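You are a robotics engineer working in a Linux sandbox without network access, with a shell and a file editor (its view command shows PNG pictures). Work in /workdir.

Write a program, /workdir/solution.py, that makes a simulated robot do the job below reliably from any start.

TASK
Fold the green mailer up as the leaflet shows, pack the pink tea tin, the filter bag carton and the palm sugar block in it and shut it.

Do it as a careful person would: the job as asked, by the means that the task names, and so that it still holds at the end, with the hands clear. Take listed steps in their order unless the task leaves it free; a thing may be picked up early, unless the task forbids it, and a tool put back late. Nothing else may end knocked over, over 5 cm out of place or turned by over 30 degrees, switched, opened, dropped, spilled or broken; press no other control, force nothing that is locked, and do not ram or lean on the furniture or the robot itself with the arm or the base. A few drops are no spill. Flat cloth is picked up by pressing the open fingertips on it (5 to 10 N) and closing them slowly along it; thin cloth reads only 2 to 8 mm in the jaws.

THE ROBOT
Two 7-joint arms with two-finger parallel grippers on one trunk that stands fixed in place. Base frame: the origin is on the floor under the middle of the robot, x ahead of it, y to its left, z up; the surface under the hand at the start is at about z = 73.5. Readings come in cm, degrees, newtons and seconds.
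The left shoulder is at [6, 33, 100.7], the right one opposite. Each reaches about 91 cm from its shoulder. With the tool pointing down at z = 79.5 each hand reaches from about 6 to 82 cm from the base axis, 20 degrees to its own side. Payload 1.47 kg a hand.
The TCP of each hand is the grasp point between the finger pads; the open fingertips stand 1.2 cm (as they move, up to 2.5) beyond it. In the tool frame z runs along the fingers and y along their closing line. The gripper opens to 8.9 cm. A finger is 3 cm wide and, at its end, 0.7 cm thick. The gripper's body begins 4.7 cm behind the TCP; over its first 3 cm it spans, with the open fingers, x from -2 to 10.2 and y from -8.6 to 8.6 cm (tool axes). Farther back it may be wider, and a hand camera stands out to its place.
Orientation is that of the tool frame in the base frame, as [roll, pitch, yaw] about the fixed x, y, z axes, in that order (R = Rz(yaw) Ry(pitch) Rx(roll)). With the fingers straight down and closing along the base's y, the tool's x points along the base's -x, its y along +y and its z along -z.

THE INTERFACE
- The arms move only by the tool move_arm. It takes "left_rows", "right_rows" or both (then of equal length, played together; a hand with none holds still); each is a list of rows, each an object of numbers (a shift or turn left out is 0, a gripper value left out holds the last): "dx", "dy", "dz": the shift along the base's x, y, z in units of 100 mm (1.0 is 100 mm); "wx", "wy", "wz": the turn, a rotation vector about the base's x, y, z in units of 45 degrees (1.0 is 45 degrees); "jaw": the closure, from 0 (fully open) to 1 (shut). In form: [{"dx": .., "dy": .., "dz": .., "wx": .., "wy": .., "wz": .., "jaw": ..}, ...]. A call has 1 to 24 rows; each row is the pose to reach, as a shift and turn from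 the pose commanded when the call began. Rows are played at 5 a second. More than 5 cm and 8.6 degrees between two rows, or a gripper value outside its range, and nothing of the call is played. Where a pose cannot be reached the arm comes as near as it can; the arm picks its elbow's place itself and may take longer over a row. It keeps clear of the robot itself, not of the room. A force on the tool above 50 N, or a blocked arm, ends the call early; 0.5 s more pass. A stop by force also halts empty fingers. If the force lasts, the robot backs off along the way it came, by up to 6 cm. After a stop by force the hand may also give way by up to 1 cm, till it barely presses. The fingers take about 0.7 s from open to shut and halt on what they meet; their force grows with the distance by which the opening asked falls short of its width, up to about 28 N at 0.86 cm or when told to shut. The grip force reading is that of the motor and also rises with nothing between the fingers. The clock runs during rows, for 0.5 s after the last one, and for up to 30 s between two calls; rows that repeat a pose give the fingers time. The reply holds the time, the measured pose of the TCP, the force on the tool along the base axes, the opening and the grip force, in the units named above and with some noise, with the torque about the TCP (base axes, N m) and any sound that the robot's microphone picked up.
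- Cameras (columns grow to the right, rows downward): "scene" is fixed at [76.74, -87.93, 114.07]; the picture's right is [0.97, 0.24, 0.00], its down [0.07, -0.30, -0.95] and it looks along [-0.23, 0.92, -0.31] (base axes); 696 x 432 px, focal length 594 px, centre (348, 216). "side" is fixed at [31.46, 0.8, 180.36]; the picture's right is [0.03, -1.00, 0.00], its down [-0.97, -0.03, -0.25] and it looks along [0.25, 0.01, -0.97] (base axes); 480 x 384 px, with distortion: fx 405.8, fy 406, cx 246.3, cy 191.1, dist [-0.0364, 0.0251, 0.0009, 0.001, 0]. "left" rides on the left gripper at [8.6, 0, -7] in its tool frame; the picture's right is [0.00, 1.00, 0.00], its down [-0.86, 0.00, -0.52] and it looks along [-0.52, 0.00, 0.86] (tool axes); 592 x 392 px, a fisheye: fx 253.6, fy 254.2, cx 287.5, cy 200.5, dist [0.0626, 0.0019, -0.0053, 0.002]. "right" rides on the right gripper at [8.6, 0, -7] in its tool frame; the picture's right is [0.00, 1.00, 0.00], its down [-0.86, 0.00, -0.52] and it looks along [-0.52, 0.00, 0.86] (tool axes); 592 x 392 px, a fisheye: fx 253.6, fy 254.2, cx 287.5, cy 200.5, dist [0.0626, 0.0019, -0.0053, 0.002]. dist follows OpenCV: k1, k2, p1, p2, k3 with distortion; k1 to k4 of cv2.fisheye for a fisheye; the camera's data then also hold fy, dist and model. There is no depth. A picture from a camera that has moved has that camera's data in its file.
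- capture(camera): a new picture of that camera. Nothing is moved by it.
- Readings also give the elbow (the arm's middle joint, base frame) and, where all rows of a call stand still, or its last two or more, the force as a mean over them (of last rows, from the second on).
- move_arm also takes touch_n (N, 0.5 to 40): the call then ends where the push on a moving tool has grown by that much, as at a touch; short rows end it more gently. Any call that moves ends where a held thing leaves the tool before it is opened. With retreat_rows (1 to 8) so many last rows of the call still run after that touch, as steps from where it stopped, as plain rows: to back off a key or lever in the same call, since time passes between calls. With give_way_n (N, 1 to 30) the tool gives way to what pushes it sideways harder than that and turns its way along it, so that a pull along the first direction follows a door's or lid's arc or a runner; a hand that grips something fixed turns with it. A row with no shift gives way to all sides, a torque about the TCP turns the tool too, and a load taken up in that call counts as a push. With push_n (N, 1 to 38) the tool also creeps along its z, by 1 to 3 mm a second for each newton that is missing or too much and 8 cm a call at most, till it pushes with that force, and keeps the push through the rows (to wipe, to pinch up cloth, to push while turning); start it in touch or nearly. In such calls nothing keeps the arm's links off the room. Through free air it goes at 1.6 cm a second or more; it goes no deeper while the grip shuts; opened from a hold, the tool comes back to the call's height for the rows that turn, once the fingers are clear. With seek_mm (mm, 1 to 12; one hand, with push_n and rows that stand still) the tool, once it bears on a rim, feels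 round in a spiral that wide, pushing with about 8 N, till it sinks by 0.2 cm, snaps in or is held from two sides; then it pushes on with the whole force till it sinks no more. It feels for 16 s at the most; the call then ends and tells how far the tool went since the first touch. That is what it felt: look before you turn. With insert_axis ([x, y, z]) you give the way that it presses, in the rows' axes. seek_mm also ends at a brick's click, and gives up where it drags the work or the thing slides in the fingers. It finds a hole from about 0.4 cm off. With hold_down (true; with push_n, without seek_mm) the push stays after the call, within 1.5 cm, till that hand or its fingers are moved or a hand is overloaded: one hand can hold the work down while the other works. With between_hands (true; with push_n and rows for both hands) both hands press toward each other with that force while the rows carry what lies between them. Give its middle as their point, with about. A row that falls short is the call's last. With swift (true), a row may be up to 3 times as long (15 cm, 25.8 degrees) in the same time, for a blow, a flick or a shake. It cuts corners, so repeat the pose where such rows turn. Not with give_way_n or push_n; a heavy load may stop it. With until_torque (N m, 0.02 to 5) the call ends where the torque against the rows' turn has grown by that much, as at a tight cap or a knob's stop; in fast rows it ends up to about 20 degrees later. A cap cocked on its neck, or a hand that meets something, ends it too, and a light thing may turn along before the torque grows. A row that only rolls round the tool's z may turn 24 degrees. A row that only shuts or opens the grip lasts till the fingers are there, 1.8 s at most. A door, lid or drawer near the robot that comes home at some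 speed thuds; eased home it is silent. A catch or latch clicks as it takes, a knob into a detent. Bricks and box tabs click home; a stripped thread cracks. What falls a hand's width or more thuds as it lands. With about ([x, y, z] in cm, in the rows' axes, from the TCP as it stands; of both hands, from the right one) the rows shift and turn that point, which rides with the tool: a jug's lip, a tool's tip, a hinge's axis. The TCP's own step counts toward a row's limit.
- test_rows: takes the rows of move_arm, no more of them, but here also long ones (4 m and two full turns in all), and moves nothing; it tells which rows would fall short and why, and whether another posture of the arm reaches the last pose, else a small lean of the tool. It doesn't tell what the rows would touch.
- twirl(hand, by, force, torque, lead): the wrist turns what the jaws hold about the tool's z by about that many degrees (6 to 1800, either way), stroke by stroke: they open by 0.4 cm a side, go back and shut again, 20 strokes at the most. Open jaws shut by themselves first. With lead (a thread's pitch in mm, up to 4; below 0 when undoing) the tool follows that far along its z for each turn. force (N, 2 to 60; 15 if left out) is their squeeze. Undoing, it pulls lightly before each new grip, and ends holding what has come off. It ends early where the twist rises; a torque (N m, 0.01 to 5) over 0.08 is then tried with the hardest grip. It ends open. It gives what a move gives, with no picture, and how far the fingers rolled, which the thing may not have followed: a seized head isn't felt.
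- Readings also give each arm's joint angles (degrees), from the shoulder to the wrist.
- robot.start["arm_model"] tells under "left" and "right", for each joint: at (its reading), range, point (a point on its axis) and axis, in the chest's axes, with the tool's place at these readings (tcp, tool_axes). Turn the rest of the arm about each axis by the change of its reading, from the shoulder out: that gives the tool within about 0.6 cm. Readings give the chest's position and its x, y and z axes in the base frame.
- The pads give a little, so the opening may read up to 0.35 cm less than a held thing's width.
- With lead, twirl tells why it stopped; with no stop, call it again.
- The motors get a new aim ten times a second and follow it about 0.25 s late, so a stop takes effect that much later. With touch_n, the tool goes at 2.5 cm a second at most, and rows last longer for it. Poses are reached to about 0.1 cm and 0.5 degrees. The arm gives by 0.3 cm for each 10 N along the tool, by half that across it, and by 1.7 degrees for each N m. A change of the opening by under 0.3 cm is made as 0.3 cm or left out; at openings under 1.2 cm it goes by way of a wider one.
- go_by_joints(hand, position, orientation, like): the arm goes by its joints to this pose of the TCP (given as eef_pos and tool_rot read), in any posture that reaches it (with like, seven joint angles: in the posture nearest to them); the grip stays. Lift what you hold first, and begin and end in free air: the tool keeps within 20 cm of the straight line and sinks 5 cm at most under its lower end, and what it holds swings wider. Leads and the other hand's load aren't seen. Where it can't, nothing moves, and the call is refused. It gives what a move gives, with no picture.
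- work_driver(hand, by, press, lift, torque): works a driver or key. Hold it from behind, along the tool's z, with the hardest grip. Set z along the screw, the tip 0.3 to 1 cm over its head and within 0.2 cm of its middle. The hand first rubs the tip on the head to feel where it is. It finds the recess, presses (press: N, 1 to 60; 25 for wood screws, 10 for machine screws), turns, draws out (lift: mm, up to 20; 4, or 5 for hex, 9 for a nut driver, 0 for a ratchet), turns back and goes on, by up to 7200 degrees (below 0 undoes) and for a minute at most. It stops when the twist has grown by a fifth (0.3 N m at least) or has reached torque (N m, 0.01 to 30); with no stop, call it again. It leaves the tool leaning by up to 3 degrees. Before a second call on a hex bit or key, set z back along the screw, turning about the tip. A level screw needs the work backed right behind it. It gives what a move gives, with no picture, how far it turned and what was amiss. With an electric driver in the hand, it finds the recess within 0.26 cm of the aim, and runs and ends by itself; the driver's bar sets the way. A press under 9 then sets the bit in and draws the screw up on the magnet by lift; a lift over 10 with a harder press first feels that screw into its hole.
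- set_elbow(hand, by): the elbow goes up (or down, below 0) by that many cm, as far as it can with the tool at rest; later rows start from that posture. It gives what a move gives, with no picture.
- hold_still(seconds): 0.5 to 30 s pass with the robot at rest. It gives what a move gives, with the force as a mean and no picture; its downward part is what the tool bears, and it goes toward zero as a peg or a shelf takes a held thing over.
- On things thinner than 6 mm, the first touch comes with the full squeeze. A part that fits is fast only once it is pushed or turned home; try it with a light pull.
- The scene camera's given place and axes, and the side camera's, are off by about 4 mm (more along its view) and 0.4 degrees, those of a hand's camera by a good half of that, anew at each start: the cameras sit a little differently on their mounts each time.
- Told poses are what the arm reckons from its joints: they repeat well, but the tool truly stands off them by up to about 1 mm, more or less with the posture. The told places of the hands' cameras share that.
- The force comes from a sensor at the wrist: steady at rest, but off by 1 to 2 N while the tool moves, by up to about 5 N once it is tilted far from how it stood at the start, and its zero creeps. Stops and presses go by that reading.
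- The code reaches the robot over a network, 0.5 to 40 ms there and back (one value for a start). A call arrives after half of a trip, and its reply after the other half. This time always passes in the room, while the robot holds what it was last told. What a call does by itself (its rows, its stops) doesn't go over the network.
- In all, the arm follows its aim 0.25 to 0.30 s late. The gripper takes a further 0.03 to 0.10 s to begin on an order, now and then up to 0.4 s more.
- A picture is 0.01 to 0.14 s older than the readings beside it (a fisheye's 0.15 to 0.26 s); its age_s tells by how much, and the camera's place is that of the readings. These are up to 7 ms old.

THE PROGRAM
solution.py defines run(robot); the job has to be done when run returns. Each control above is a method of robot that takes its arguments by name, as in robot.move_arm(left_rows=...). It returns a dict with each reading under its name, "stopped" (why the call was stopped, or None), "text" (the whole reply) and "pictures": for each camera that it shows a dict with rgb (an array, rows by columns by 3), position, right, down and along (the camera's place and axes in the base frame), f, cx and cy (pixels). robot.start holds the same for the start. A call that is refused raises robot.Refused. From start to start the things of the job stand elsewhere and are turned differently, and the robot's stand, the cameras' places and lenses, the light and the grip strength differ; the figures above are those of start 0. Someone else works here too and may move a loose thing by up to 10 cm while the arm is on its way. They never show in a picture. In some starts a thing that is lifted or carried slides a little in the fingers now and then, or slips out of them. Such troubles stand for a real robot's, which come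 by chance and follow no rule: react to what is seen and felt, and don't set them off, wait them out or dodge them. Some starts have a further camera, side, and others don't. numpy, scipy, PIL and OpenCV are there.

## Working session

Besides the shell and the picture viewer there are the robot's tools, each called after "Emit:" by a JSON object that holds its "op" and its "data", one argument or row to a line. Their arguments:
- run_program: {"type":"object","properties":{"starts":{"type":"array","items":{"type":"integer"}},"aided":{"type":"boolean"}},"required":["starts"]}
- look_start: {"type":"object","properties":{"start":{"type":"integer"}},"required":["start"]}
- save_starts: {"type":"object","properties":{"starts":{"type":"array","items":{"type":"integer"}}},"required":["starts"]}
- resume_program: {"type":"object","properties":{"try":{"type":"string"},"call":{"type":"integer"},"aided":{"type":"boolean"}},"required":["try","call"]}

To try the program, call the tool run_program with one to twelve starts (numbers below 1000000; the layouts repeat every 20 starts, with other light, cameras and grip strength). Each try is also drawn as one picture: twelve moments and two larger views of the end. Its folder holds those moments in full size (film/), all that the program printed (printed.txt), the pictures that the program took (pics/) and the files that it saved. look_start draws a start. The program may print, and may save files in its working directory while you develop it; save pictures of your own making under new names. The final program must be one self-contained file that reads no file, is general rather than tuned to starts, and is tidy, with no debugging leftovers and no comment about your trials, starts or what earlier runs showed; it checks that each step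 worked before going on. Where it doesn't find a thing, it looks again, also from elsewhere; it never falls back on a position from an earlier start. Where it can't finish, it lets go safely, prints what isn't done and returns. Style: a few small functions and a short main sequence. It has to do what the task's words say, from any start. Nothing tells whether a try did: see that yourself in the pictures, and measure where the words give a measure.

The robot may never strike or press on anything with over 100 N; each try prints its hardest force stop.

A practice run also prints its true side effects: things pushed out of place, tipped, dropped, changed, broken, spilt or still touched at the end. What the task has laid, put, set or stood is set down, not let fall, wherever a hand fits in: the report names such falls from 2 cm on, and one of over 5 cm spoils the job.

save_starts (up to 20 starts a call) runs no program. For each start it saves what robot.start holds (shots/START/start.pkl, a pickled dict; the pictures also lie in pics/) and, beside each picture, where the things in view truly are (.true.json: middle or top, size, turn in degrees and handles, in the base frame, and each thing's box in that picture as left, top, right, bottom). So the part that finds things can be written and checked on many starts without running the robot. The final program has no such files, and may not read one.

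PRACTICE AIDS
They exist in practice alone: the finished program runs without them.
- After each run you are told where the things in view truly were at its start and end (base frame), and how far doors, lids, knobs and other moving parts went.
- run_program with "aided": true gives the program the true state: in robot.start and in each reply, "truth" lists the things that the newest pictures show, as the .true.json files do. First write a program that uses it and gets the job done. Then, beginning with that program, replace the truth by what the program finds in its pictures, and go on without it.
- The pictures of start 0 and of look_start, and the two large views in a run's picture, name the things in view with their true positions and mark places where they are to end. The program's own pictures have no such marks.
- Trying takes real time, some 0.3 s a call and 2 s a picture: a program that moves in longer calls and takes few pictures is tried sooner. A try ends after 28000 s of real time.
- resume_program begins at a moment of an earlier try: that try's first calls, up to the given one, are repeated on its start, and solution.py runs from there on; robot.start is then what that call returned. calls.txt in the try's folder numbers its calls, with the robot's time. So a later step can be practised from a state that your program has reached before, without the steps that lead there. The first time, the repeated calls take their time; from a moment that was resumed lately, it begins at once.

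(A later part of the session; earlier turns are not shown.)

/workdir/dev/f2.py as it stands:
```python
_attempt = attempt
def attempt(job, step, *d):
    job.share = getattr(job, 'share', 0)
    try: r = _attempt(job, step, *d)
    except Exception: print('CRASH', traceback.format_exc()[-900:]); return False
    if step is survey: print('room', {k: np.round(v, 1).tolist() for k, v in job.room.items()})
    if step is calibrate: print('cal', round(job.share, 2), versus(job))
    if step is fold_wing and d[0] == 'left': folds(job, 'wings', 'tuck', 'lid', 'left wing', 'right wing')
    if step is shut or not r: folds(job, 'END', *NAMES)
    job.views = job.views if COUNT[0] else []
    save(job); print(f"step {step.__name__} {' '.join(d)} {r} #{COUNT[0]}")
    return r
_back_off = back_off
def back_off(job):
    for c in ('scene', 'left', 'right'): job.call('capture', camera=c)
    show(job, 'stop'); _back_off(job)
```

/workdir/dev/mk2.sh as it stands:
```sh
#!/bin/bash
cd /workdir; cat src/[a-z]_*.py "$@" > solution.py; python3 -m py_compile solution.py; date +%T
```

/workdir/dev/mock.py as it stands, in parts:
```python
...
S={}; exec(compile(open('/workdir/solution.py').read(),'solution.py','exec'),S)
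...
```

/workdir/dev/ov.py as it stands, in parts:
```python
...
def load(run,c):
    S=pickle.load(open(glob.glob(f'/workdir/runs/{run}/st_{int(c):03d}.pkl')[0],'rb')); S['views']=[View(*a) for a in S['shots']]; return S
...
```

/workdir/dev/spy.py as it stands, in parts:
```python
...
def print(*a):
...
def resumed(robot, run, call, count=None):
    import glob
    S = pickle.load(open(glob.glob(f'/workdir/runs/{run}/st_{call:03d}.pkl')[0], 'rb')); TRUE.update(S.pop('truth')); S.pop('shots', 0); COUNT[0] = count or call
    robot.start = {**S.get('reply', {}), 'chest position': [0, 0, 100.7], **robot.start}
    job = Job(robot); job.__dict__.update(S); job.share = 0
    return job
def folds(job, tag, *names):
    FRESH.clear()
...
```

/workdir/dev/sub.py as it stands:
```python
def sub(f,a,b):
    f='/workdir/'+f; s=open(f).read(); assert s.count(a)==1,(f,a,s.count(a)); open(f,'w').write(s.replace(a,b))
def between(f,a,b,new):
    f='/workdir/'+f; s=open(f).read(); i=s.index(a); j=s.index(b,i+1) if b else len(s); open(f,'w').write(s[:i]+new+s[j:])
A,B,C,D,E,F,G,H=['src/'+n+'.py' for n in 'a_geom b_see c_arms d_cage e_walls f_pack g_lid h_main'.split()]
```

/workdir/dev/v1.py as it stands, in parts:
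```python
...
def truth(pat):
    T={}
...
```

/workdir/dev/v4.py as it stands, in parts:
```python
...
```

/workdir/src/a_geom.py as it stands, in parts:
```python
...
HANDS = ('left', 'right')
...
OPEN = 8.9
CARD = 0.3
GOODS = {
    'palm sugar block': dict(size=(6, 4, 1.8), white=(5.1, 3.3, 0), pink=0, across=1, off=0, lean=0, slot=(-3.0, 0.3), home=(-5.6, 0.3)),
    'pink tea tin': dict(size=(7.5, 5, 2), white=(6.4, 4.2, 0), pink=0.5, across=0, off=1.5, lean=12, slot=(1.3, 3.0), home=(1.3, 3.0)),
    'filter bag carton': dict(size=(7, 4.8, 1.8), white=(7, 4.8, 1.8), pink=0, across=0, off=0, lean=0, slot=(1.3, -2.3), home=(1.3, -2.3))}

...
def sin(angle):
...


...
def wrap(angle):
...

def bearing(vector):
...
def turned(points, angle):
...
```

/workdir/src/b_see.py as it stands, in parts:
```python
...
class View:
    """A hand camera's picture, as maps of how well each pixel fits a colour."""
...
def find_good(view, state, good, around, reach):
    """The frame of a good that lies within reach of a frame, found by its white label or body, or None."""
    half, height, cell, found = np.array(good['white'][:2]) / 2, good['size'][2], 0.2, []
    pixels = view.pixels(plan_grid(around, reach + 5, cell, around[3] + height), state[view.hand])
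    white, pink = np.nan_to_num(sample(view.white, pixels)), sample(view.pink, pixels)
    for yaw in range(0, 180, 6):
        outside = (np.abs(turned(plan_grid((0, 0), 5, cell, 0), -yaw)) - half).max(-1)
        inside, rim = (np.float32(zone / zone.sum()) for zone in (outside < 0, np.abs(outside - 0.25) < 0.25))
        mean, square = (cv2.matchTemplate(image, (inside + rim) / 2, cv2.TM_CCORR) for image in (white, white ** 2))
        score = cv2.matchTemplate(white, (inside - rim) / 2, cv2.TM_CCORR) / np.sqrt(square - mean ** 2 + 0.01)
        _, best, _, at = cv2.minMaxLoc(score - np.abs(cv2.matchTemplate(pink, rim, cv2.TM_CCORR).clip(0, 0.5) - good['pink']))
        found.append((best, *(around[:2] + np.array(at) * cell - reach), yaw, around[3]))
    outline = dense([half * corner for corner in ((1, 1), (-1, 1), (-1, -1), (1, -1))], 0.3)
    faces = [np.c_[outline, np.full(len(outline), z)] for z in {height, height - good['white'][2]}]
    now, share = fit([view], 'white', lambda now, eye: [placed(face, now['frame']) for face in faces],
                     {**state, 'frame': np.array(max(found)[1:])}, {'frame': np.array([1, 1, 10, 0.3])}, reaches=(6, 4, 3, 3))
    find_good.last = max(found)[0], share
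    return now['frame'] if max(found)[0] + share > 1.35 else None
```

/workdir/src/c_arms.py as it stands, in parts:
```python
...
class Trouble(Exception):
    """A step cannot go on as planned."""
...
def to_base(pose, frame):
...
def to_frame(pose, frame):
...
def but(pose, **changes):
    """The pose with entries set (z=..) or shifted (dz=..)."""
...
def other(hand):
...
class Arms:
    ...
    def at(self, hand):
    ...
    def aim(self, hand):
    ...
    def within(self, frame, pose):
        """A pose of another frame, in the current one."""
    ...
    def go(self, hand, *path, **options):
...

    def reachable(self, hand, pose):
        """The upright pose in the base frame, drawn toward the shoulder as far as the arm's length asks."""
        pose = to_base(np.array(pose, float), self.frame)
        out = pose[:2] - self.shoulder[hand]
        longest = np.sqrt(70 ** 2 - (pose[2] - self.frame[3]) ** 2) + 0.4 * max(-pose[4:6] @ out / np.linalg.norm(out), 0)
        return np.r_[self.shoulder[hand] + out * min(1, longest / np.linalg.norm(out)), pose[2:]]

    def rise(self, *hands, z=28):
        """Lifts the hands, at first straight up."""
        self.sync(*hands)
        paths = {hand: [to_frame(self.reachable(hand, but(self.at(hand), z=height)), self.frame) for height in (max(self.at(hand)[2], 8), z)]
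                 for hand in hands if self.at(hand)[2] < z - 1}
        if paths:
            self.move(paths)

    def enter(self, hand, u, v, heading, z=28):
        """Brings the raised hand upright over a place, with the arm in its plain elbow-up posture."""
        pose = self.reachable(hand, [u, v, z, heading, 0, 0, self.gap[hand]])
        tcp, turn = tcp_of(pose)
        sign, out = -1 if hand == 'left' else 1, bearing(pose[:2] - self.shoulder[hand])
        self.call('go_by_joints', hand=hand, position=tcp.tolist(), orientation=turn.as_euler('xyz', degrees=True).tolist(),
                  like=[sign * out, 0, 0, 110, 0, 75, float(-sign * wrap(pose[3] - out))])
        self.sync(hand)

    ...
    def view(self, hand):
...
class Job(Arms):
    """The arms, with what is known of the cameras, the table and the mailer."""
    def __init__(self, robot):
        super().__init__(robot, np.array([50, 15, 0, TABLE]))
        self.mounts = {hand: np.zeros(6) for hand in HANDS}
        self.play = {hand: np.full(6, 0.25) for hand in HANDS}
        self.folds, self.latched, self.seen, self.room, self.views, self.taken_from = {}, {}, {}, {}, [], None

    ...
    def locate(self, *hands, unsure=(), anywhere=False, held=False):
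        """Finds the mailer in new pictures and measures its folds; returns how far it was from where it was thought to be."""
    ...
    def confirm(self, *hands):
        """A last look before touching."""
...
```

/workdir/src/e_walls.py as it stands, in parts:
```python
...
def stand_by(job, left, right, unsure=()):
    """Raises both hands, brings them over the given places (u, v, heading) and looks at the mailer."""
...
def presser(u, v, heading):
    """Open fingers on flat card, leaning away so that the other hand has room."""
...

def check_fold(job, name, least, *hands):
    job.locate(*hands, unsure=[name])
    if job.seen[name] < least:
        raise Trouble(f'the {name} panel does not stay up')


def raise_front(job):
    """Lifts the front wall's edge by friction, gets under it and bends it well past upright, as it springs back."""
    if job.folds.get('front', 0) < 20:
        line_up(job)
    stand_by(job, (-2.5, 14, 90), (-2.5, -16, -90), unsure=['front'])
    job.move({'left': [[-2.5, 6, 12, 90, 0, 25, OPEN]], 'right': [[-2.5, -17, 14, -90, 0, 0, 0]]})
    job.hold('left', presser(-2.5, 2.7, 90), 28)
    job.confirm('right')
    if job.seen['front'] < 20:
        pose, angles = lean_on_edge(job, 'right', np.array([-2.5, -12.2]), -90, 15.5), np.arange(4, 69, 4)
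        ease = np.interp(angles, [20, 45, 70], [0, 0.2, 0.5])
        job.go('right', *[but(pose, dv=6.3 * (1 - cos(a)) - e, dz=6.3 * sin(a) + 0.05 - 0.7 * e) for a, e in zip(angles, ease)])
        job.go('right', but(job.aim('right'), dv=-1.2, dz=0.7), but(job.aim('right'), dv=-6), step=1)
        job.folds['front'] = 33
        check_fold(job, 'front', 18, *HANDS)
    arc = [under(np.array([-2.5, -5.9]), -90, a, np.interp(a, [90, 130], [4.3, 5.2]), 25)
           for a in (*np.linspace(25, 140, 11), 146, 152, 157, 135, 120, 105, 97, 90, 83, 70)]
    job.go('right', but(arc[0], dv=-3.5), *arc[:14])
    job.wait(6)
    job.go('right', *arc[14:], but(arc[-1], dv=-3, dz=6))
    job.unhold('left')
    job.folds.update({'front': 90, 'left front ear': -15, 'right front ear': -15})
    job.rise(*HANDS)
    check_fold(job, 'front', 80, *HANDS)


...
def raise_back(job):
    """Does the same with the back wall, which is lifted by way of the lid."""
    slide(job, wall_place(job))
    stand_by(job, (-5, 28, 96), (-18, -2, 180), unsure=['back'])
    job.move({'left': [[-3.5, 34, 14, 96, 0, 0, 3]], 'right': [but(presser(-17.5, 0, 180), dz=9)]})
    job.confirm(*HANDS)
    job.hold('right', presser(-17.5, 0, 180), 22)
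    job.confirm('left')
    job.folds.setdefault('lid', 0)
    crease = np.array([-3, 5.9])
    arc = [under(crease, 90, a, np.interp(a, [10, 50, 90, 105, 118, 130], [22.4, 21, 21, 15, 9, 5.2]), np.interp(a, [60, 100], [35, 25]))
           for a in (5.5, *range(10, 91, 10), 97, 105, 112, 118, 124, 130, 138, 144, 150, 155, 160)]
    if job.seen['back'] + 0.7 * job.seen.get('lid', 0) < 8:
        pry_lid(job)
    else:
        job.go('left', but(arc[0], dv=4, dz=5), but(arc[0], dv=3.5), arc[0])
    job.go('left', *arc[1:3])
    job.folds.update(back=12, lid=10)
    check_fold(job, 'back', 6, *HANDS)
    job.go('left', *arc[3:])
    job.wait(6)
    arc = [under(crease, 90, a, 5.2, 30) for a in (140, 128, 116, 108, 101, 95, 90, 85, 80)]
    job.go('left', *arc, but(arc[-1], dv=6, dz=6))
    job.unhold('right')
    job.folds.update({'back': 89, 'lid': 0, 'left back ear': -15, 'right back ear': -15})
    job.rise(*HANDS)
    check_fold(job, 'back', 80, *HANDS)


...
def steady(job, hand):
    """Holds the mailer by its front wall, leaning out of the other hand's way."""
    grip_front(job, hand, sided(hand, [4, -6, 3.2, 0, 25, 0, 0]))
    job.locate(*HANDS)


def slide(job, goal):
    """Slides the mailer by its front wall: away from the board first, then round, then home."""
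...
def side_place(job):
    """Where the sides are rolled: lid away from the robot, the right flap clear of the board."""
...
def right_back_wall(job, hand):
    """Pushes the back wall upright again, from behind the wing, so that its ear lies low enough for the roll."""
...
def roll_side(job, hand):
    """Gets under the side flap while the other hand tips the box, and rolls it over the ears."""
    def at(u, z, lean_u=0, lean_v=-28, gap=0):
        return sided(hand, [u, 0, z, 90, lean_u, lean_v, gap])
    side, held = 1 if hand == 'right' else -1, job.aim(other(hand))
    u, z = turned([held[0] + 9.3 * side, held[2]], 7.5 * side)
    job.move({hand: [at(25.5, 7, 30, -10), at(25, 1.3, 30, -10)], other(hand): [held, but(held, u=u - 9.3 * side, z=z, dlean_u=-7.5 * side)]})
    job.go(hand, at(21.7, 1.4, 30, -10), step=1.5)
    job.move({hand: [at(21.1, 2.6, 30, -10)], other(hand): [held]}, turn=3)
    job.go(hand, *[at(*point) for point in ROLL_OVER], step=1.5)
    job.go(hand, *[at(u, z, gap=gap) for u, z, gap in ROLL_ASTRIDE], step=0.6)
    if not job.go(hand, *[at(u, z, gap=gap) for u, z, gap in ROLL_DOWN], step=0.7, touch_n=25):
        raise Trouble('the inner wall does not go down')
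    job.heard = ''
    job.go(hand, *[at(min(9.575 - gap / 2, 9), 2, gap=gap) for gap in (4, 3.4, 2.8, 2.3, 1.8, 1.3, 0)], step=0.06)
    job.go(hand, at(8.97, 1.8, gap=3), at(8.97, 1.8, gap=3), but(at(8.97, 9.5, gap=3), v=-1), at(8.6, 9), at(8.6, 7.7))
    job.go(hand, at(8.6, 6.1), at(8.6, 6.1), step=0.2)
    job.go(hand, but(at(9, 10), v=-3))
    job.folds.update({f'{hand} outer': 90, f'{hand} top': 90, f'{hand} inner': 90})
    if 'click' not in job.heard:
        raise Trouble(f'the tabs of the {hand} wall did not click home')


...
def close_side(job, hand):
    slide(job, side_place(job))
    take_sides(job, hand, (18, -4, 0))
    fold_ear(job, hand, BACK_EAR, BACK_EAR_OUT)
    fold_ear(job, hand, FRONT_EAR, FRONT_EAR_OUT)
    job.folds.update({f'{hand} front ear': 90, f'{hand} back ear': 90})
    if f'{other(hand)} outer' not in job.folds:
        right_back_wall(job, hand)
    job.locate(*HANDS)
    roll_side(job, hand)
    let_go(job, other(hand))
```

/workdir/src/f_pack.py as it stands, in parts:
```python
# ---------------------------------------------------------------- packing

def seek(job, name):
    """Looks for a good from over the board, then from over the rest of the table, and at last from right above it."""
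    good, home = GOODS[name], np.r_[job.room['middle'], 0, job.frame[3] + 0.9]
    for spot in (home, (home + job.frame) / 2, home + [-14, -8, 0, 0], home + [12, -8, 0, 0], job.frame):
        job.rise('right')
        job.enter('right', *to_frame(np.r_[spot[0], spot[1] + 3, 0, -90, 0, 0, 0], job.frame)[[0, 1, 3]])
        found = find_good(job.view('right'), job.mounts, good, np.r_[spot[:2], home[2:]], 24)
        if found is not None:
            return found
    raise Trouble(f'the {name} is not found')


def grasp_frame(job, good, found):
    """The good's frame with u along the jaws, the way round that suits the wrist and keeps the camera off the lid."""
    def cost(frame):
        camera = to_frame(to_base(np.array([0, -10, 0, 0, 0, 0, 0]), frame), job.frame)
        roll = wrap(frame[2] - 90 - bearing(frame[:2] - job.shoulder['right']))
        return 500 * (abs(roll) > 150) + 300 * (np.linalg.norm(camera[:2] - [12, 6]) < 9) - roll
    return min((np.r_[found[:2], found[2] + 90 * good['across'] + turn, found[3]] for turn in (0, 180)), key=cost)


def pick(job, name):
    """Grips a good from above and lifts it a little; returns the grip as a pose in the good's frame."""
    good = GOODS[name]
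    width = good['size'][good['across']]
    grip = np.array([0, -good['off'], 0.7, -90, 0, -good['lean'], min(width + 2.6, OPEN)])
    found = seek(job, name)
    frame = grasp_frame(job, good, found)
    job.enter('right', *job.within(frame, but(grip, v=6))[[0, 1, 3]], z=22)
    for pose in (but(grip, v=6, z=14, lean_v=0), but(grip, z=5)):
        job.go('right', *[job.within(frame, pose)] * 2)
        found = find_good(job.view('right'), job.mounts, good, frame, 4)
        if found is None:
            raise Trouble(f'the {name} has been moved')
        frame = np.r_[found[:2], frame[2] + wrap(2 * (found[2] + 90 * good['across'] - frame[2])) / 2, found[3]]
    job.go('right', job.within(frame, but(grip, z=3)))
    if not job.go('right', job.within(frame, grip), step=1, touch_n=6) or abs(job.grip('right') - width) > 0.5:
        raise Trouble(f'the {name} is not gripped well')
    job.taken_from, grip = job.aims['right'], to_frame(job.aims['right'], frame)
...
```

View /tmp/m.png

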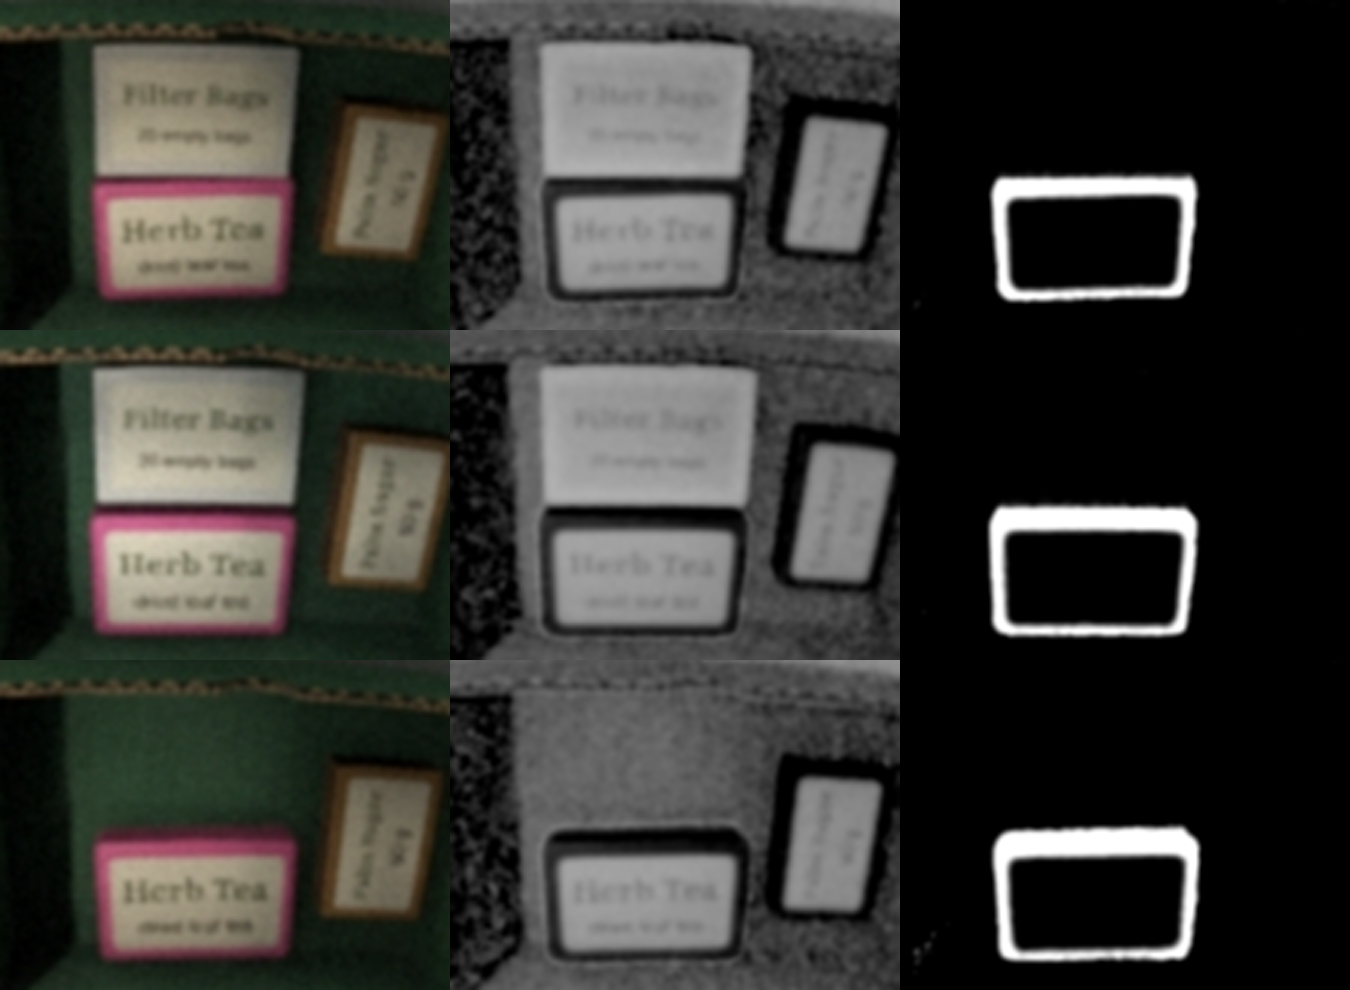

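```bash
cd /workdir; cp -r src /tmp/src_064; python3 - <<'E'
exec(open('dev/sub.py').read())
between(A,"GOODS = {","\n\n\n# ---","""GOODS = {
    'palm sugar block': dict(size=(6, 4, 1.8), white=(5.1, 3.3, 0), pink=0, across=1, off=0, slot=(-3.0, 0.3), home=(-5.6, 0.3)),
    'pink tea tin': dict(size=(7.5, 5, 2), white=(6.4, 4.2, 0), pink=0.3, across=0, off=1.5, slot=(1.3, 1.8), home=(1.3, 3.1)),
    'filter bag carton': dict(size=(7, 4.8, 1.8), white=(7, 4.8, 1.8), pink=0, across=0, off=0, slot=(1.3, -2.3), home=(1.3, -2.3))}""")
sub(B,"np.abs(cv2.matchTemplate(pink, rim, cv2.TM_CCORR).clip(0, 0.5) - good['pink'])","np.abs((cv2.matchTemplate(pink, rim, cv2.TM_CCORR) - 0.3).clip(0, 0.3) - good['pink'])")
between(C,"    def reachable(","    def rise(",'''    def reachable(self, hand, pose):
        """The pose, drawn toward the shoulder as far as the arm's length asks."""
        pose = to_base(np.array(pose, float), self.frame)
        wrist = pose[:2] + 27 * sin(pose[4:6]) - self.shoulder[hand]
        pose[:2] -= wrist * max(1 - np.sqrt(70 ** 2 - (pose[2] - self.frame[3]) ** 2) / np.linalg.norm(wrist), 0)
        return to_frame(pose, self.frame)

''')
sub(C,"[to_frame(self.reachable(hand, but(self.at(hand), z=height)), self.frame) for height in (max(self.at(hand)[2], 8), z)]","[self.reachable(hand, but(self.at(hand), z=height)) for height in (max(self.at(hand)[2], 8), z)]")
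sub(C,"pose = self.reachable(hand, [u, v, z, heading, 0, 0, self.gap[hand]])","pose = to_base(self.reachable(hand, [u, v, z, heading, 0, 0, self.gap[hand]]), self.frame)")
sub(E,'''def check_fold(job, name, least, *hands):
    job.locate(*hands, unsure=[name])''','''def check_fold(job, name, least, held=False):
    job.locate(*HANDS, unsure=[name], held=held)''')
sub(E,"check_fold(job, 'front', 18, *HANDS)","check_fold(job, 'front', 18, held=True)")
sub(E,"check_fold(job, 'front', 80, *HANDS)","check_fold(job, 'front', 80)")
sub(E,"check_fold(job, 'back', 6, *HANDS)","check_fold(job, 'back', 6, held=True)")
sub(E,"check_fold(job, 'back', 80, *HANDS)","check_fold(job, 'back', 80)")
sub(E,"presser(-2.5, 2.7, 90), 28)","presser(-2.5, 2.7, 90), 25)")
sub(E,"'left front ear': -15, 'right front ear': -15","'left front ear': -20, 'right front ear': -20")
sub(E,"'lid': 0, 'left back ear': -15, 'right back ear': -15","'lid': 0, 'left back ear': -20, 'right back ear': -20")
sub(E,'''25, 0, 0]))
    job.locate(*HANDS)''','''25, 0, 0]))
    job.locate(*HANDS, held=True)''')
sub(E,'''    job.go(hand, at(8.6, 6.1), at(8.6, 6.1), step=0.2)
    job.go(hand, but(at(9, 10), v=-3))
    job.folds.update({f'{hand} outer': 90, f'{hand} top': 90, f'{hand} inner': 90})
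    if 'click' not in job.heard:
        raise Trouble(f'the tabs of the {hand} wall did not click home')
''','''    job.go(hand, at(8.6, 6.1), at(8.6, 6.1), step=0.2, touch_n=18)
    job.go(hand, but(at(9, 10), v=-3))
    if 'click' not in job.heard:
        raise Trouble(f'the tabs of the {hand} wall did not click home')
    job.latched.update(dict.fromkeys(['front', 'back', *(f'{hand} {name}' for name in ('front ear', 'back ear', 'outer', 'top', 'inner'))], 90))
''')
sub(E,'''    job.folds.update({f'{hand} front ear': 90, f'{hand} back ear': 90})
    if f'{other(hand)} outer' not in job.folds:
        right_back_wall(job, hand)
    job.locate(*HANDS)
''','''    job.folds.update({f'{hand} front ear': 85, f'{hand} back ear': 85})
    if not job.latched:
        right_back_wall(job, hand)
    job.locate(*HANDS, held=True)
''')
open('src/f_pack.py','w').write('''# ---------------------------------------------------------------- packing

def look_in_box(job, name):
    """Whether the good is seen lying within the walls, from one of three places."""
    for u in (2, -3, 7):
        job.rise('right')
        job.enter('right', u, 4, -90, z=27)
        job.locate(*HANDS)
        found = find_good(job.views[1], job.mounts, GOODS[name], job.frame + [0, 0, 0, CARD], 8)
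        if found is not None:
            return (np.abs(turned(found[:2] - job.frame[:2], -job.frame[2])) < [7.5, 4.8]).all()
    return False


def seek(job, name):
    """Looks for a good from over the board, then from over the rest of the table."""
    good, home = GOODS[name], np.r_[job.room['middle'], 0, job.frame[3] + 0.9]
    for spot in (home, (home + job.frame) / 2, home + [-14, -8, 0, 0], home + [12, -8, 0, 0], job.frame - [10, 0, 0, 0]):
        job.rise('right')
        job.enter('right', *to_frame(np.r_[spot[0], spot[1] + 3, 0, -90, 0, 0, 0], job.frame)[[0, 1, 3]])
        found = find_good(job.view('right'), job.mounts, good, np.r_[spot[:2], home[2:]], 24)
        if found is not None and (np.abs(turned(found[:2] - job.frame[:2], -job.frame[2])) > [10, 7]).any():
            return found
    raise Trouble(f'the {name} is not found')


def grasp_frame(job, good, found):
    """The good's frame with u along the jaws, the way round that suits the wrist and keeps the camera off the lid."""
    def cost(frame):
        camera = to_frame(to_base(np.array([0, -10, 0, 0, 0, 0, 0]), frame), job.frame)
        roll = wrap(frame[2] - 90 - bearing(frame[:2] - job.shoulder['right']))
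        return 500 * (abs(roll) > 150) + 300 * (np.linalg.norm(camera[:2] - [12, 6]) < 9) - roll
    return min((np.r_[found[:2], found[2] + 90 * good['across'] + turn, found[3]] for turn in (0, 180)), key=cost)


def pick(job, name):
    """Grips a good from above and lifts it a little; returns the grip as a pose in the good's frame."""
    good = GOODS[name]
    width = good['size'][good['across']]
    grip = np.array([0, -good['off'], 0.7, -90, 0, 0, min(width + 2.6, OPEN)])
    frame = grasp_frame(job, good, seek(job, name))
    job.enter('right', *job.within(frame, but(grip, v=5))[[0, 1, 3]], z=22)
    for pose in (but(grip, v=5, z=13), but(grip, v=0.5, z=5)):
        job.go('right', *[job.reachable('right', job.within(frame, pose))] * 2)
        found = find_good(job.view('right'), job.mounts, good, frame, 4)
        if found is None:
            raise Trouble(f'the {name} has been moved')
        frame = np.r_[found[:2], frame[2] + wrap(2 * (found[2] + 90 * good['across'] - frame[2])) / 2, found[3]]
    job.go('right', job.within(frame, but(grip, z=3)))
    if not job.go('right', job.within(frame, grip), step=1, touch_n=6) or abs(job.grip('right') - width) > 0.5:
        raise Trouble(f'the {name} is not gripped well')
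    job.taken_from, grip = job.aims['right'], to_frame(job.aims['right'], frame)
    job.go('right', but(job.aim('right'), dz=1), but(job.aim('right'), z=5), step=2)
    return grip


def check_grip(job, name):
    good = GOODS[name]
    if abs(job.reply['right_opening'] - good['size'][good['across']]) > 0.6:
        raise Trouble(f'the {name} has slipped from the fingers')


def set_down(job, pose):
    """Lowers the held good by touch and lets go of it, unless it comes to rest too high."""
    if job.go('right', but(pose, dz=2), step=0.5, touch_n=6):
        job.go('right', but(pose, dz=-1.2), step=0.3, touch_n=3)
    if job.at('right')[2] > pose[2] + 1.2:
        raise Trouble('something is in the way')
    free = but(job.at('right'), dz=0.1, dgap=0.8)
    job.go('right', free, free)
    job.taken_from = None
    job.go('right', but(free, dz=5))


def put_back(job):
    pose, job.taken_from = to_frame(job.taken_from, job.frame), None
    if job.reply['right_opening'] > 3:
        job.go('right', but(job.aim('right'), z=max(job.aim('right')[2], 9.5)), but(pose, z=9.5))
        set_down(job, pose)


def put(job, name, grip):
    """Carries the good over the side wall and sets it down in its place."""
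    good = GOODS[name]
    down = but(grip, du=good['slot'][0], dv=good['slot'][1], dz=CARD)
    for path in ([but(job.aim('right'), u=28, v=-3), but(down, u=28, v=-3, z=5), but(down, u=20, v=-3, z=9.5)],
                 [but(down, v=-1, z=9.5), but(down, z=8)]):
        job.go('right', *path, step=3)
        check_grip(job, name)
        job.confirm(*HANDS)
    job.go('right', but(down, z=6.5), step=1)
    set_down(job, down)


def nudge(job, good):
    """Pushes a good on toward the wall, where the hand could not have set it."""
    way = np.sign(np.subtract(good['home'], good['slot']))
    behind = way * (good['size'][1] / 2 + np.array([0.65, 1.55]))
    start, end = (np.r_[middle - behind, 1.45, -90, 0, 0, 4 * abs(way[1])] for middle in (good['slot'] - 0.75 * way, good['home']))
    job.go('right', but(job.aim('right'), z=9), but(start, z=9), start, step=3)
    job.go('right', end, end, np.r_[end[:2] - 0.3 * way, 2.3, end[3:]], step=0.5)
    job.go('right', but(start, z=10))


def pack(job, name):
    good, place = GOODS[name], side_place(job)
    slide(job, np.r_[place[0], min(place[1], 67 - place[0]), place[2:]])
    stand_by(job, (-18, -2, 180), (2, 4, -90))
    job.go('left', [-17, -2, 24, 180, -20, 0, OPEN])
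    if name in job.carried and look_in_box(job, name):
        return
    grip = pick(job, name)
    job.carried.add(name)
    put(job, name, grip)
    if good['home'] != good['slot']:
        nudge(job, good)
    if not look_in_box(job, name):
        raise Trouble(f'the {name} is not in the mailer')


''')
sub(C,"self.folds, self.latched, self.seen, self.room, self.views, self.taken_from = {}, {}, {}, {}, [], None","self.folds, self.latched, self.seen, self.room = {}, {}, {}, {}\n        self.views, self.carried, self.taken_from = [], set(), None")
E
cat > dev/v7.py <<'E'
"""find_good on saved in-box views"""
import sys
exec(open('/workdir/dev/v1.py').read()+open('/workdir/src/c_arms.py').read())
for a in sys.argv[1:]:
    d,c=a.split(':'); S=pickle.load(open(f'/workdir/runs/{d}/st_{int(c):03d}.pkl','rb')); V=View(*S['shots'][-1]); o=a
    for n,g in GOODS.items():
        f=find_good(V,S['mounts'],g,S['frame']+[0,0,0,.3],8); t=S['truth'][n]
        o+=f" | {n[:4]} s{find_good.last[0]:.2f} q{find_good.last[1]:.2f} "+('none' if f is None else ' '.join(f'{x:.1f}' for x in (*(f[:2]-t['centre'][:2]),wrap(2*(f[2]-t['yaw']))/2)))
    print(o)
E
export OMP_NUM_THREADS=1; python3 dev/v7.py 064_start39:292 064_start39:324 064_start39:356 064_start31:285 064_start31:316 064_start31:347; python3 dev/v4.py; cat dev/mock.py | head -50
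```

```text
064_start39:292 | palm s0.87 q0.85 0.1 -0.0 0.3 | pink s0.22 q0.37 none | filt s0.57 q0.28 none
064_start39:324 | palm s0.88 q0.85 0.2 0.1 0.7 | pink s0.89 q0.87 0.3 0.1 -0.2 | filt s0.63 q0.53 none
064_start39:356 | palm s0.89 q0.85 0.2 0.0 -0.5 | pink s0.90 q0.87 0.3 0.1 -0.3 | filt s0.81 q0.90 0.3 -0.0 0.5
064_start31:285 | palm s0.86 q0.85 0.2 0.1 -0.4 | pink s0.25 q0.32 none | filt s0.55 q0.38 none
064_start31:316 | palm s0.88 q0.85 0.1 0.1 -0.3 | pink s0.88 q0.88 0.2 -0.0 -0.3 | filt s0.64 q0.66 none
064_start31:347 | palm s0.89 q0.85 0.2 0.1 0.1 | pink s0.89 q0.88 0.3 0.0 -0.3 | filt s0.75 q0.90 0.3 0.0 0.1
0 | palm s0.89 q0.80 0.1 -0.0 -0.3 0.0 | pink s0.67 q0.78 0.2 -0.1 -0.4 -0.0 | filt s0.78 q0.73 0.3 -0.0 -0.1 -0.0 0.06s
2 | palm s0.88 q0.83 -0.1 0.1 -0.4 0.0 | pink s0.83 q0.84 0.0 -0.0 -0.9 -0.1 | filt s0.83 q0.88 0.0 0.0 0.0 -0.0 0.06s
4 | palm s0.90 q0.84 -0.1 -0.1 -0.2 0.0 | pink s0.30 q0.37 none | filt s0.87 q0.92 0.0 -0.1 -0.3 -0.0 0.07s
6 | palm s0.88 q0.82 0.1 -0.1 -0.9 -0.0 | pink s0.73 q0.81 0.1 -0.1 0.2 -0.0 | filt s0.79 q0.85 0.3 -0.2 0.4 -0.1 0.07s
8 | palm s0.86 q0.78 -0.2 -0.3 -1.7 0.0 | pink s0.67 q0.66 none | filt s0.78 q0.75 -0.2 -0.3 -1.4 0.0 0.06s
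10 | palm s0.84 q0.83 -0.3 0.1 -0.2 0.1 | pink s0.85 q0.86 -0.2 -0.3 -0.3 -0.1 | filt s0.88 q0.90 -0.0 -0.4 0.3 -0.2 0.07s
12 | palm s0.83 q0.76 -0.2 -0.2 0.2 0.0 | pink s0.67 q0.78 -0.2 -0.2 -0.4 -0.0 | filt s0.78 q0.81 0.0 -0.3 -0.0 0.0 0.06s
14 | palm s0.81 q0.72 -0.8 0.1 -1.2 -0.0 | pink s0.77 q0.81 -0.4 0.1 0.6 -0.1 | filt s0.82 q0.62 -0.4 0.1 -0.7 -0.0 0.06s
16 | palm s0.89 q0.83 -0.3 0.0 0.5 0.0 | pink s0.84 q0.87 -0.2 -0.2 -0.4 -0.0 | filt s0.84 q0.91 -0.0 -0.1 0.2 -0.0 0.07s
18 | palm s0.83 q0.81 -0.7 0.0 2.7 0.1 | pink s0.83 q0.81 -0.3 -0.0 -0.6 -0.0 | filt s0.86 q0.82 -0.1 -0.0 0.2 -0.1 0.05s
208 | palm s0.89 q0.82 0.0 0.1 0.8 0.0 | pink s0.85 q0.85 -0.0 0.1 0.7 -0.1 | filt s0.88 q0.90 0.0 0.2 0.2 0.0 0.04s
211 | palm s0.86 q0.89 -0.1 -0.1 0.7 -0.1 | pink s0.78 q0.84 -0.0 -0.1 2.7 0.0 | filt s0.82 q0.92 -0.1 -0.1 0.5 -0.1 0.04s
213 | palm s0.87 q0.90 -0.0 -0.3 0.6 -0.1 | pink s0.73 q0.90 -0.4 -0.1 0.6 -0.1 | filt s0.75 q0.88 -0.1 -0.2 0.1 -0.0 0.04s
251 | palm s0.86 q0.84 -0.0 0.0 -0.3 0.1 | pink s0.88 q0.84 -0.0 0.2 -0.0 -0.1 | filt s0.89 q0.89 0.0 0.1 0.5 -0.0 0.04s
254 | palm s0.89 q0.89 0.1 -0.0 0.6 -0.1 | pink s0.82 q0.89 0.1 -0.0 -0.2 -0.1 | filt s0.83 q0.91 0.1 -0.1 0.4 -0.1 0.05s
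256 | palm s0.86 q0.91 0.3 -0.0 0.4 -0.2 | pink s0.70 q0.89 0.3 0.2 0.1 -0.1 | filt s0.74 q0.86 0.3 0.0 0.6 -0.2 0.04s
"""python3 dev/mock.py START : runs solution.py on a kinematic stand-in whose pictures show what the job believes."""
import sys,os,pickle,json,glob,gc
import numpy as np, cv2
from scipy.spatial.transform import Rotation as Rot
n=int(sys.argv[1]); os.makedirs('/tmp/mock',exist_ok=True); os.chdir('/tmp/mock'); os.system('rm -f /tmp/mock/*')
S={}; exec(compile(open('/workdir/solution.py').read(),'solution.py','exec'),S)
st=pickle.load(open(f'/workdir/shots/{n}/start.pkl','rb')); L=json.load(open('/workdir/dev/layouts.json'))[str(n)]
T={t['name']:t for f in glob.glob(f'/workdir/shots/{n}/pics/*.true.json') for t in json.load(open(f))['things']}
JOB=[]; _i=S['Job'].__init__
def init(s,*a): _i(s,*a); JOB.append(s)
S['Job'].__init__=init
class R:
    class Refused(Exception): pass
    def __init__(s):
        s.start=st; s.t=0; s.first=True
        s.p={h:np.array(st[h+'_eef_pos']) for h in S['HANDS']}; s.R={h:Rot.from_euler('xyz',st[h+'_tool_rot'],degrees=True) for h in s.p}; s.o={h:8.88 for h in s.p}
        s.goods={k:np.r_[T[k]['centre'][:2],T[k]['yaw'],74.4] for k in S['GOODS']}; s.held=None
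    def out(s,**k):
        r={'time':s.t,'text':'left_ click','stopped':None}
        for h in s.p:
            sh=np.array([6,33 if h=='left' else -33]); P=S['pose_of'](s.p[h],s.R[h],0); j=S['wrap'](P[3]-S['bearing'](P[:2]-sh))
            r.update({h+'_eef_pos':s.p[h],h+'_tool_rot':s.R[h].as_euler('xyz',degrees=True),h+'_opening':s.o[h],h+'_force':[0,0,0],h+'_grip_force':0,h+'_joint angles':[0]*6+[j if h=='left' else -j]})
        return {**r,**k}
    def check(s,h):
        w=s.p[h]-s.R[h].apply([0,0,26]); d=np.linalg.norm(w-[6,33 if h=='left' else -33,100.7]); j=s.out()[h+'_joint angles'][6]
        import traceback; who=[f.name for f in traceback.extract_stack() if f.filename=='solution.py'][1:4]
        if d>71.5 or abs(j)>165: S['print']('   MOCK',h,'reach %.1f j7 %.0f'%(d,j),who)
    def move_arm(s,**k):
        for h in s.p:
            rows=k.get(h+'_rows')
            if not rows: continue
            assert len(rows)<=24; p0,R0=s.p[h],s.R[h]
            for r in rows[:(len(rows)+1)//2 if k.get('touch_n',99)<=3 else 99]:
                p=p0+10*np.array([r.get(a,0) for a in('dx','dy','dz')]); Q=Rot.from_rotvec([45*r.get(a,0) for a in('wx','wy','wz')],degrees=True)*R0
                assert np.linalg.norm(p-s.p[h])<5 and np.degrees((Q*s.R[h].inv()).magnitude())<8.6,(np.linalg.norm(p-s.p[h]),np.degrees((Q*s.R[h].inv()).magnitude()))
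                s.p[h],s.R[h]=p,Q
                if 'jaw' in r:
                    a=.85*r['jaw']; assert 0<=r['jaw']<=1; s.o[h]=max(1.8+7.093*np.cos(a)-8.408*np.sin(a),.3)
                    if h=='right': s.held=None
                    for g,f in s.goods.items():
                        if r['jaw']==1 and len(r)==1 and np.linalg.norm(f[:2]-p[:2])<3:
                            y=Q.apply([0,1,0]); s.held=g; s.o[h]=S['GOODS'][g]['size'][int(abs(y[:2]@S['turned']([1,0],f[2]))<.7)]; s.rel=S['to_frame'](np.r_[f[:2],f[3],f[2],0,0,0],s.hf())
            if s.held and h=='right': s.goods[s.held]=S['to_base'](s.rel,s.hf())[[0,1,3,2]]
            s.check(h)
        s.t+=len(rows or k['left_rows'])/5+.5
        return s.out(stopped='touch' if k.get('touch_n',99)<=3 else None)
    def hf(s): P=S['pose_of'](s.p['right'],s.R['right'],0); return P[[0,1,3,2]]
    def go_by_joints(s,hand,position,orientation,like):
        json.dumps([position,orientation,like]); s.p[hand]=np.array(position); s.R[hand]=Rot.from_euler('xyz',orientation,degrees=True); s.t+=4; s.check(hand); return s.out()
    def hold_still(s,seconds): s.t+=seconds; return s.out()
```

```bash
cd /workdir; export OMP_NUM_THREADS=1; python3 - <<'E'
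exec(open('dev/sub.py').read())
sub(B,"inside, rim = (np.float32(zone / zone.sum()) for zone in (outside < 0, np.abs(outside - 0.25) < 0.25))","inside, rim, band = (np.float32(zone / zone.sum()) for zone in (outside < 0, np.abs(outside - 0.25) < 0.25, np.abs(outside) < 0.6))")
sub(B,"np.abs((cv2.matchTemplate(pink, rim, cv2.TM_CCORR) - 0.3).clip(0, 0.3) - good['pink'])","np.abs((3 * cv2.matchTemplate(pink, band, cv2.TM_CCORR) - 0.5).clip(0, 0.5) - good['pink'])")
sub(A,"pink=0.3","pink=0.5")
E
python3 dev/v7.py 064_start39:292 064_start39:324 064_start39:356 064_start31:285 064_start31:316 064_start31:347; python3 dev/v4.py | cut -c1-150
```

```text
064_start39:292 | palm s0.87 q0.85 0.1 -0.0 0.3 | pink s0.02 q0.37 none | filt s0.57 q0.28 none
064_start39:324 | palm s0.88 q0.85 0.2 0.1 0.7 | pink s0.89 q0.87 0.3 0.1 -0.2 | filt s0.63 q0.53 none
064_start39:356 | palm s0.89 q0.85 0.2 0.0 -0.5 | pink s0.90 q0.87 0.3 0.1 -0.3 | filt s0.81 q0.90 0.3 -0.0 0.5
064_start31:285 | palm s0.86 q0.85 0.2 0.1 -0.4 | pink s0.05 q0.32 none | filt s0.55 q0.38 none
064_start31:316 | palm s0.88 q0.85 0.1 0.1 -0.3 | pink s0.88 q0.88 0.2 -0.0 -0.3 | filt s0.64 q0.66 none
064_start31:347 | palm s0.89 q0.85 0.2 0.1 0.1 | pink s0.89 q0.88 0.3 0.0 -0.3 | filt s0.75 q0.90 0.3 0.0 0.1
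0 | palm s0.89 q0.80 0.1 -0.0 -0.3 0.0 | pink s0.76 q0.78 0.2 -0.1 -0.4 -0.0 | filt s0.78 q0.73 0.3 -0.0 -0.1 -0.0 0.06s
2 | palm s0.88 q0.83 -0.1 0.1 -0.4 0.0 | pink s0.83 q0.84 0.0 -0.0 -0.9 -0.1 | filt s0.83 q0.88 0.0 0.0 0.0 -0.0 0.06s
4 | palm s0.90 q0.84 -0.1 -0.1 -0.2 0.0 | pink s0.10 q0.37 none | filt s0.87 q0.92 0.0 -0.1 -0.3 -0.0 0.06s
6 | palm s0.88 q0.82 0.1 -0.1 -0.9 -0.0 | pink s0.74 q0.81 0.1 -0.1 0.2 -0.0 | filt s0.79 q0.85 0.3 -0.2 0.4 -0.1 0.06s
8 | palm s0.86 q0.78 -0.2 -0.3 -1.7 0.0 | pink s0.74 q0.66 -0.4 -0.3 0.5 -0.0 | filt s0.78 q0.75 -0.2 -0.3 -1.4 0.0 0.06s
10 | palm s0.84 q0.83 -0.3 0.1 -0.2 0.1 | pink s0.85 q0.86 -0.2 -0.3 -0.3 -0.1 | filt s0.88 q0.90 -0.0 -0.4 0.3 -0.2 0.06s
12 | palm s0.83 q0.76 -0.2 -0.2 0.2 0.0 | pink s0.78 q0.78 -0.2 -0.2 -0.4 -0.0 | filt s0.78 q0.81 0.0 -0.3 -0.0 0.0 0.06s
14 | palm s0.81 q0.72 -0.8 0.1 -1.2 -0.0 | pink s0.85 q0.81 -0.4 0.1 0.6 -0.1 | filt s0.82 q0.62 -0.4 0.1 -0.7 -0.0 0.06s
16 | palm s0.89 q0.83 -0.3 0.0 0.5 0.0 | pink s0.84 q0.87 -0.2 -0.2 -0.4 -0.0 | filt s0.84 q0.91 -0.0 -0.1 0.2 -0.0 0.06s
18 | palm s0.83 q0.81 -0.7 0.0 2.7 0.1 | pink s0.84 q0.81 -0.3 0.0 -0.6 -0.0 | filt s0.86 q0.82 -0.1 -0.0 0.2 -0.1 0.06s
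208 | palm s0.89 q0.82 0.0 0.1 0.8 0.0 | pink s0.85 q0.85 -0.0 0.1 0.7 -0.1 | filt s0.88 q0.90 0.0 0.2 0.2 0.0 0.04s
211 | palm s0.86 q0.89 -0.1 -0.1 0.7 -0.1 | pink s0.78 q0.84 -0.0 -0.1 2.7 0.0 | filt s0.82 q0.92 -0.1 -0.1 0.5 -0.1 0.04s
213 | palm s0.87 q0.90 -0.0 -0.3 0.6 -0.1 | pink s0.73 q0.90 -0.4 -0.1 0.6 -0.1 | filt s0.75 q0.88 -0.1 -0.2 0.1 -0.0 0.04s
251 | palm s0.86 q0.84 -0.0 0.0 -0.3 0.1 | pink s0.88 q0.84 -0.0 0.2 -0.0 -0.1 | filt s0.89 q0.89 0.0 0.1 0.5 -0.0 0.04s
254 | palm s0.89 q0.89 0.1 -0.0 0.6 -0.1 | pink s0.82 q0.89 0.1 -0.0 -0.2 -0.1 | filt s0.83 q0.91 0.1 -0.1 0.4 -0.1 0.04s
256 | palm s0.86 q0.91 0.3 -0.0 0.4 -0.2 | pink s0.70 q0.89 0.3 0.2 0.1 -0.1 | filt s0.74 q0.86 0.3 0.0 0.6 -0.2 0.05s
```

```bash
cd /workdir; export OMP_NUM_THREADS=1; python3 - <<'E'
exec(open('dev/sub.py').read())
sub(B,"+ share > 1.35","+ share > 1.42")
between(F,"def look_in_box","def seek",'''def is_inside(job, found):
    return (np.abs(turned(found[:2] - job.frame[:2], -job.frame[2])) < [8.5, 5.8]).all()


def look_in_box(job, name):
    """Whether the good is seen lying within the walls, from one of three places."""
    for u in (2, -3, 7):
        job.rise('right')
        job.enter('right', u, 4, -90, z=27)
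        job.locate(*HANDS)
        found = find_good(job.views[1], job.mounts, GOODS[name], job.frame + [0, 0, 0, CARD], 7)
        if found is not None and is_inside(job, found):
            return True
    return False


''')
sub(F,"(np.abs(turned(found[:2] - job.frame[:2], -job.frame[2])) > [10, 7]).any()","not is_inside(job, found)")
sub('dev/spy.py',"job = Job(robot); job.__dict__.update(S); job.share = 0","job = Job(robot); job.__dict__.update(S); job.share = 0")
E
dev/mk2.sh dev/spy.py dev/f2.py; for n in 6 19; do timeout 280 python3 dev/mock.py $n > /tmp/o.txt 2>&1; tail -3 /tmp/o.txt; grep -E "MOCK|TROUBLE|CRASH|step|Error" /tmp/mock/log.txt | cut -c1-150 | head -24; done
```

```text
18:41:10

Not done: find the mailer, line the blank up, raise the front wall, raise the back wall, close the left side, close the right side, pack the palm sugar block, pack the pink tea tin, pack the filter bag carton, crease the tuck, fold the right wing, fold the left wing, shut the lid

   MOCK left reach 49.9 j7 -170 ['attempt', 'attempt', 'survey']
CRASH  locate
TypeError: View.__init__() missing 2 required positional arguments: 'table' and 'fingers'

Not done: find the mailer, line the blank up, raise the front wall, raise the back wall, close the left side, close the right side, pack the palm sugar block, pack the pink tea tin, pack the filter bag carton, crease the tuck, fold the right wing, fold the left wing, shut the lid

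   MOCK left reach 48.3 j7 -173 ['attempt', 'attempt', 'survey']
CRASH  locate
TypeError: View.__init__() missing 2 required positional arguments: 'table' and 'fingers'
```

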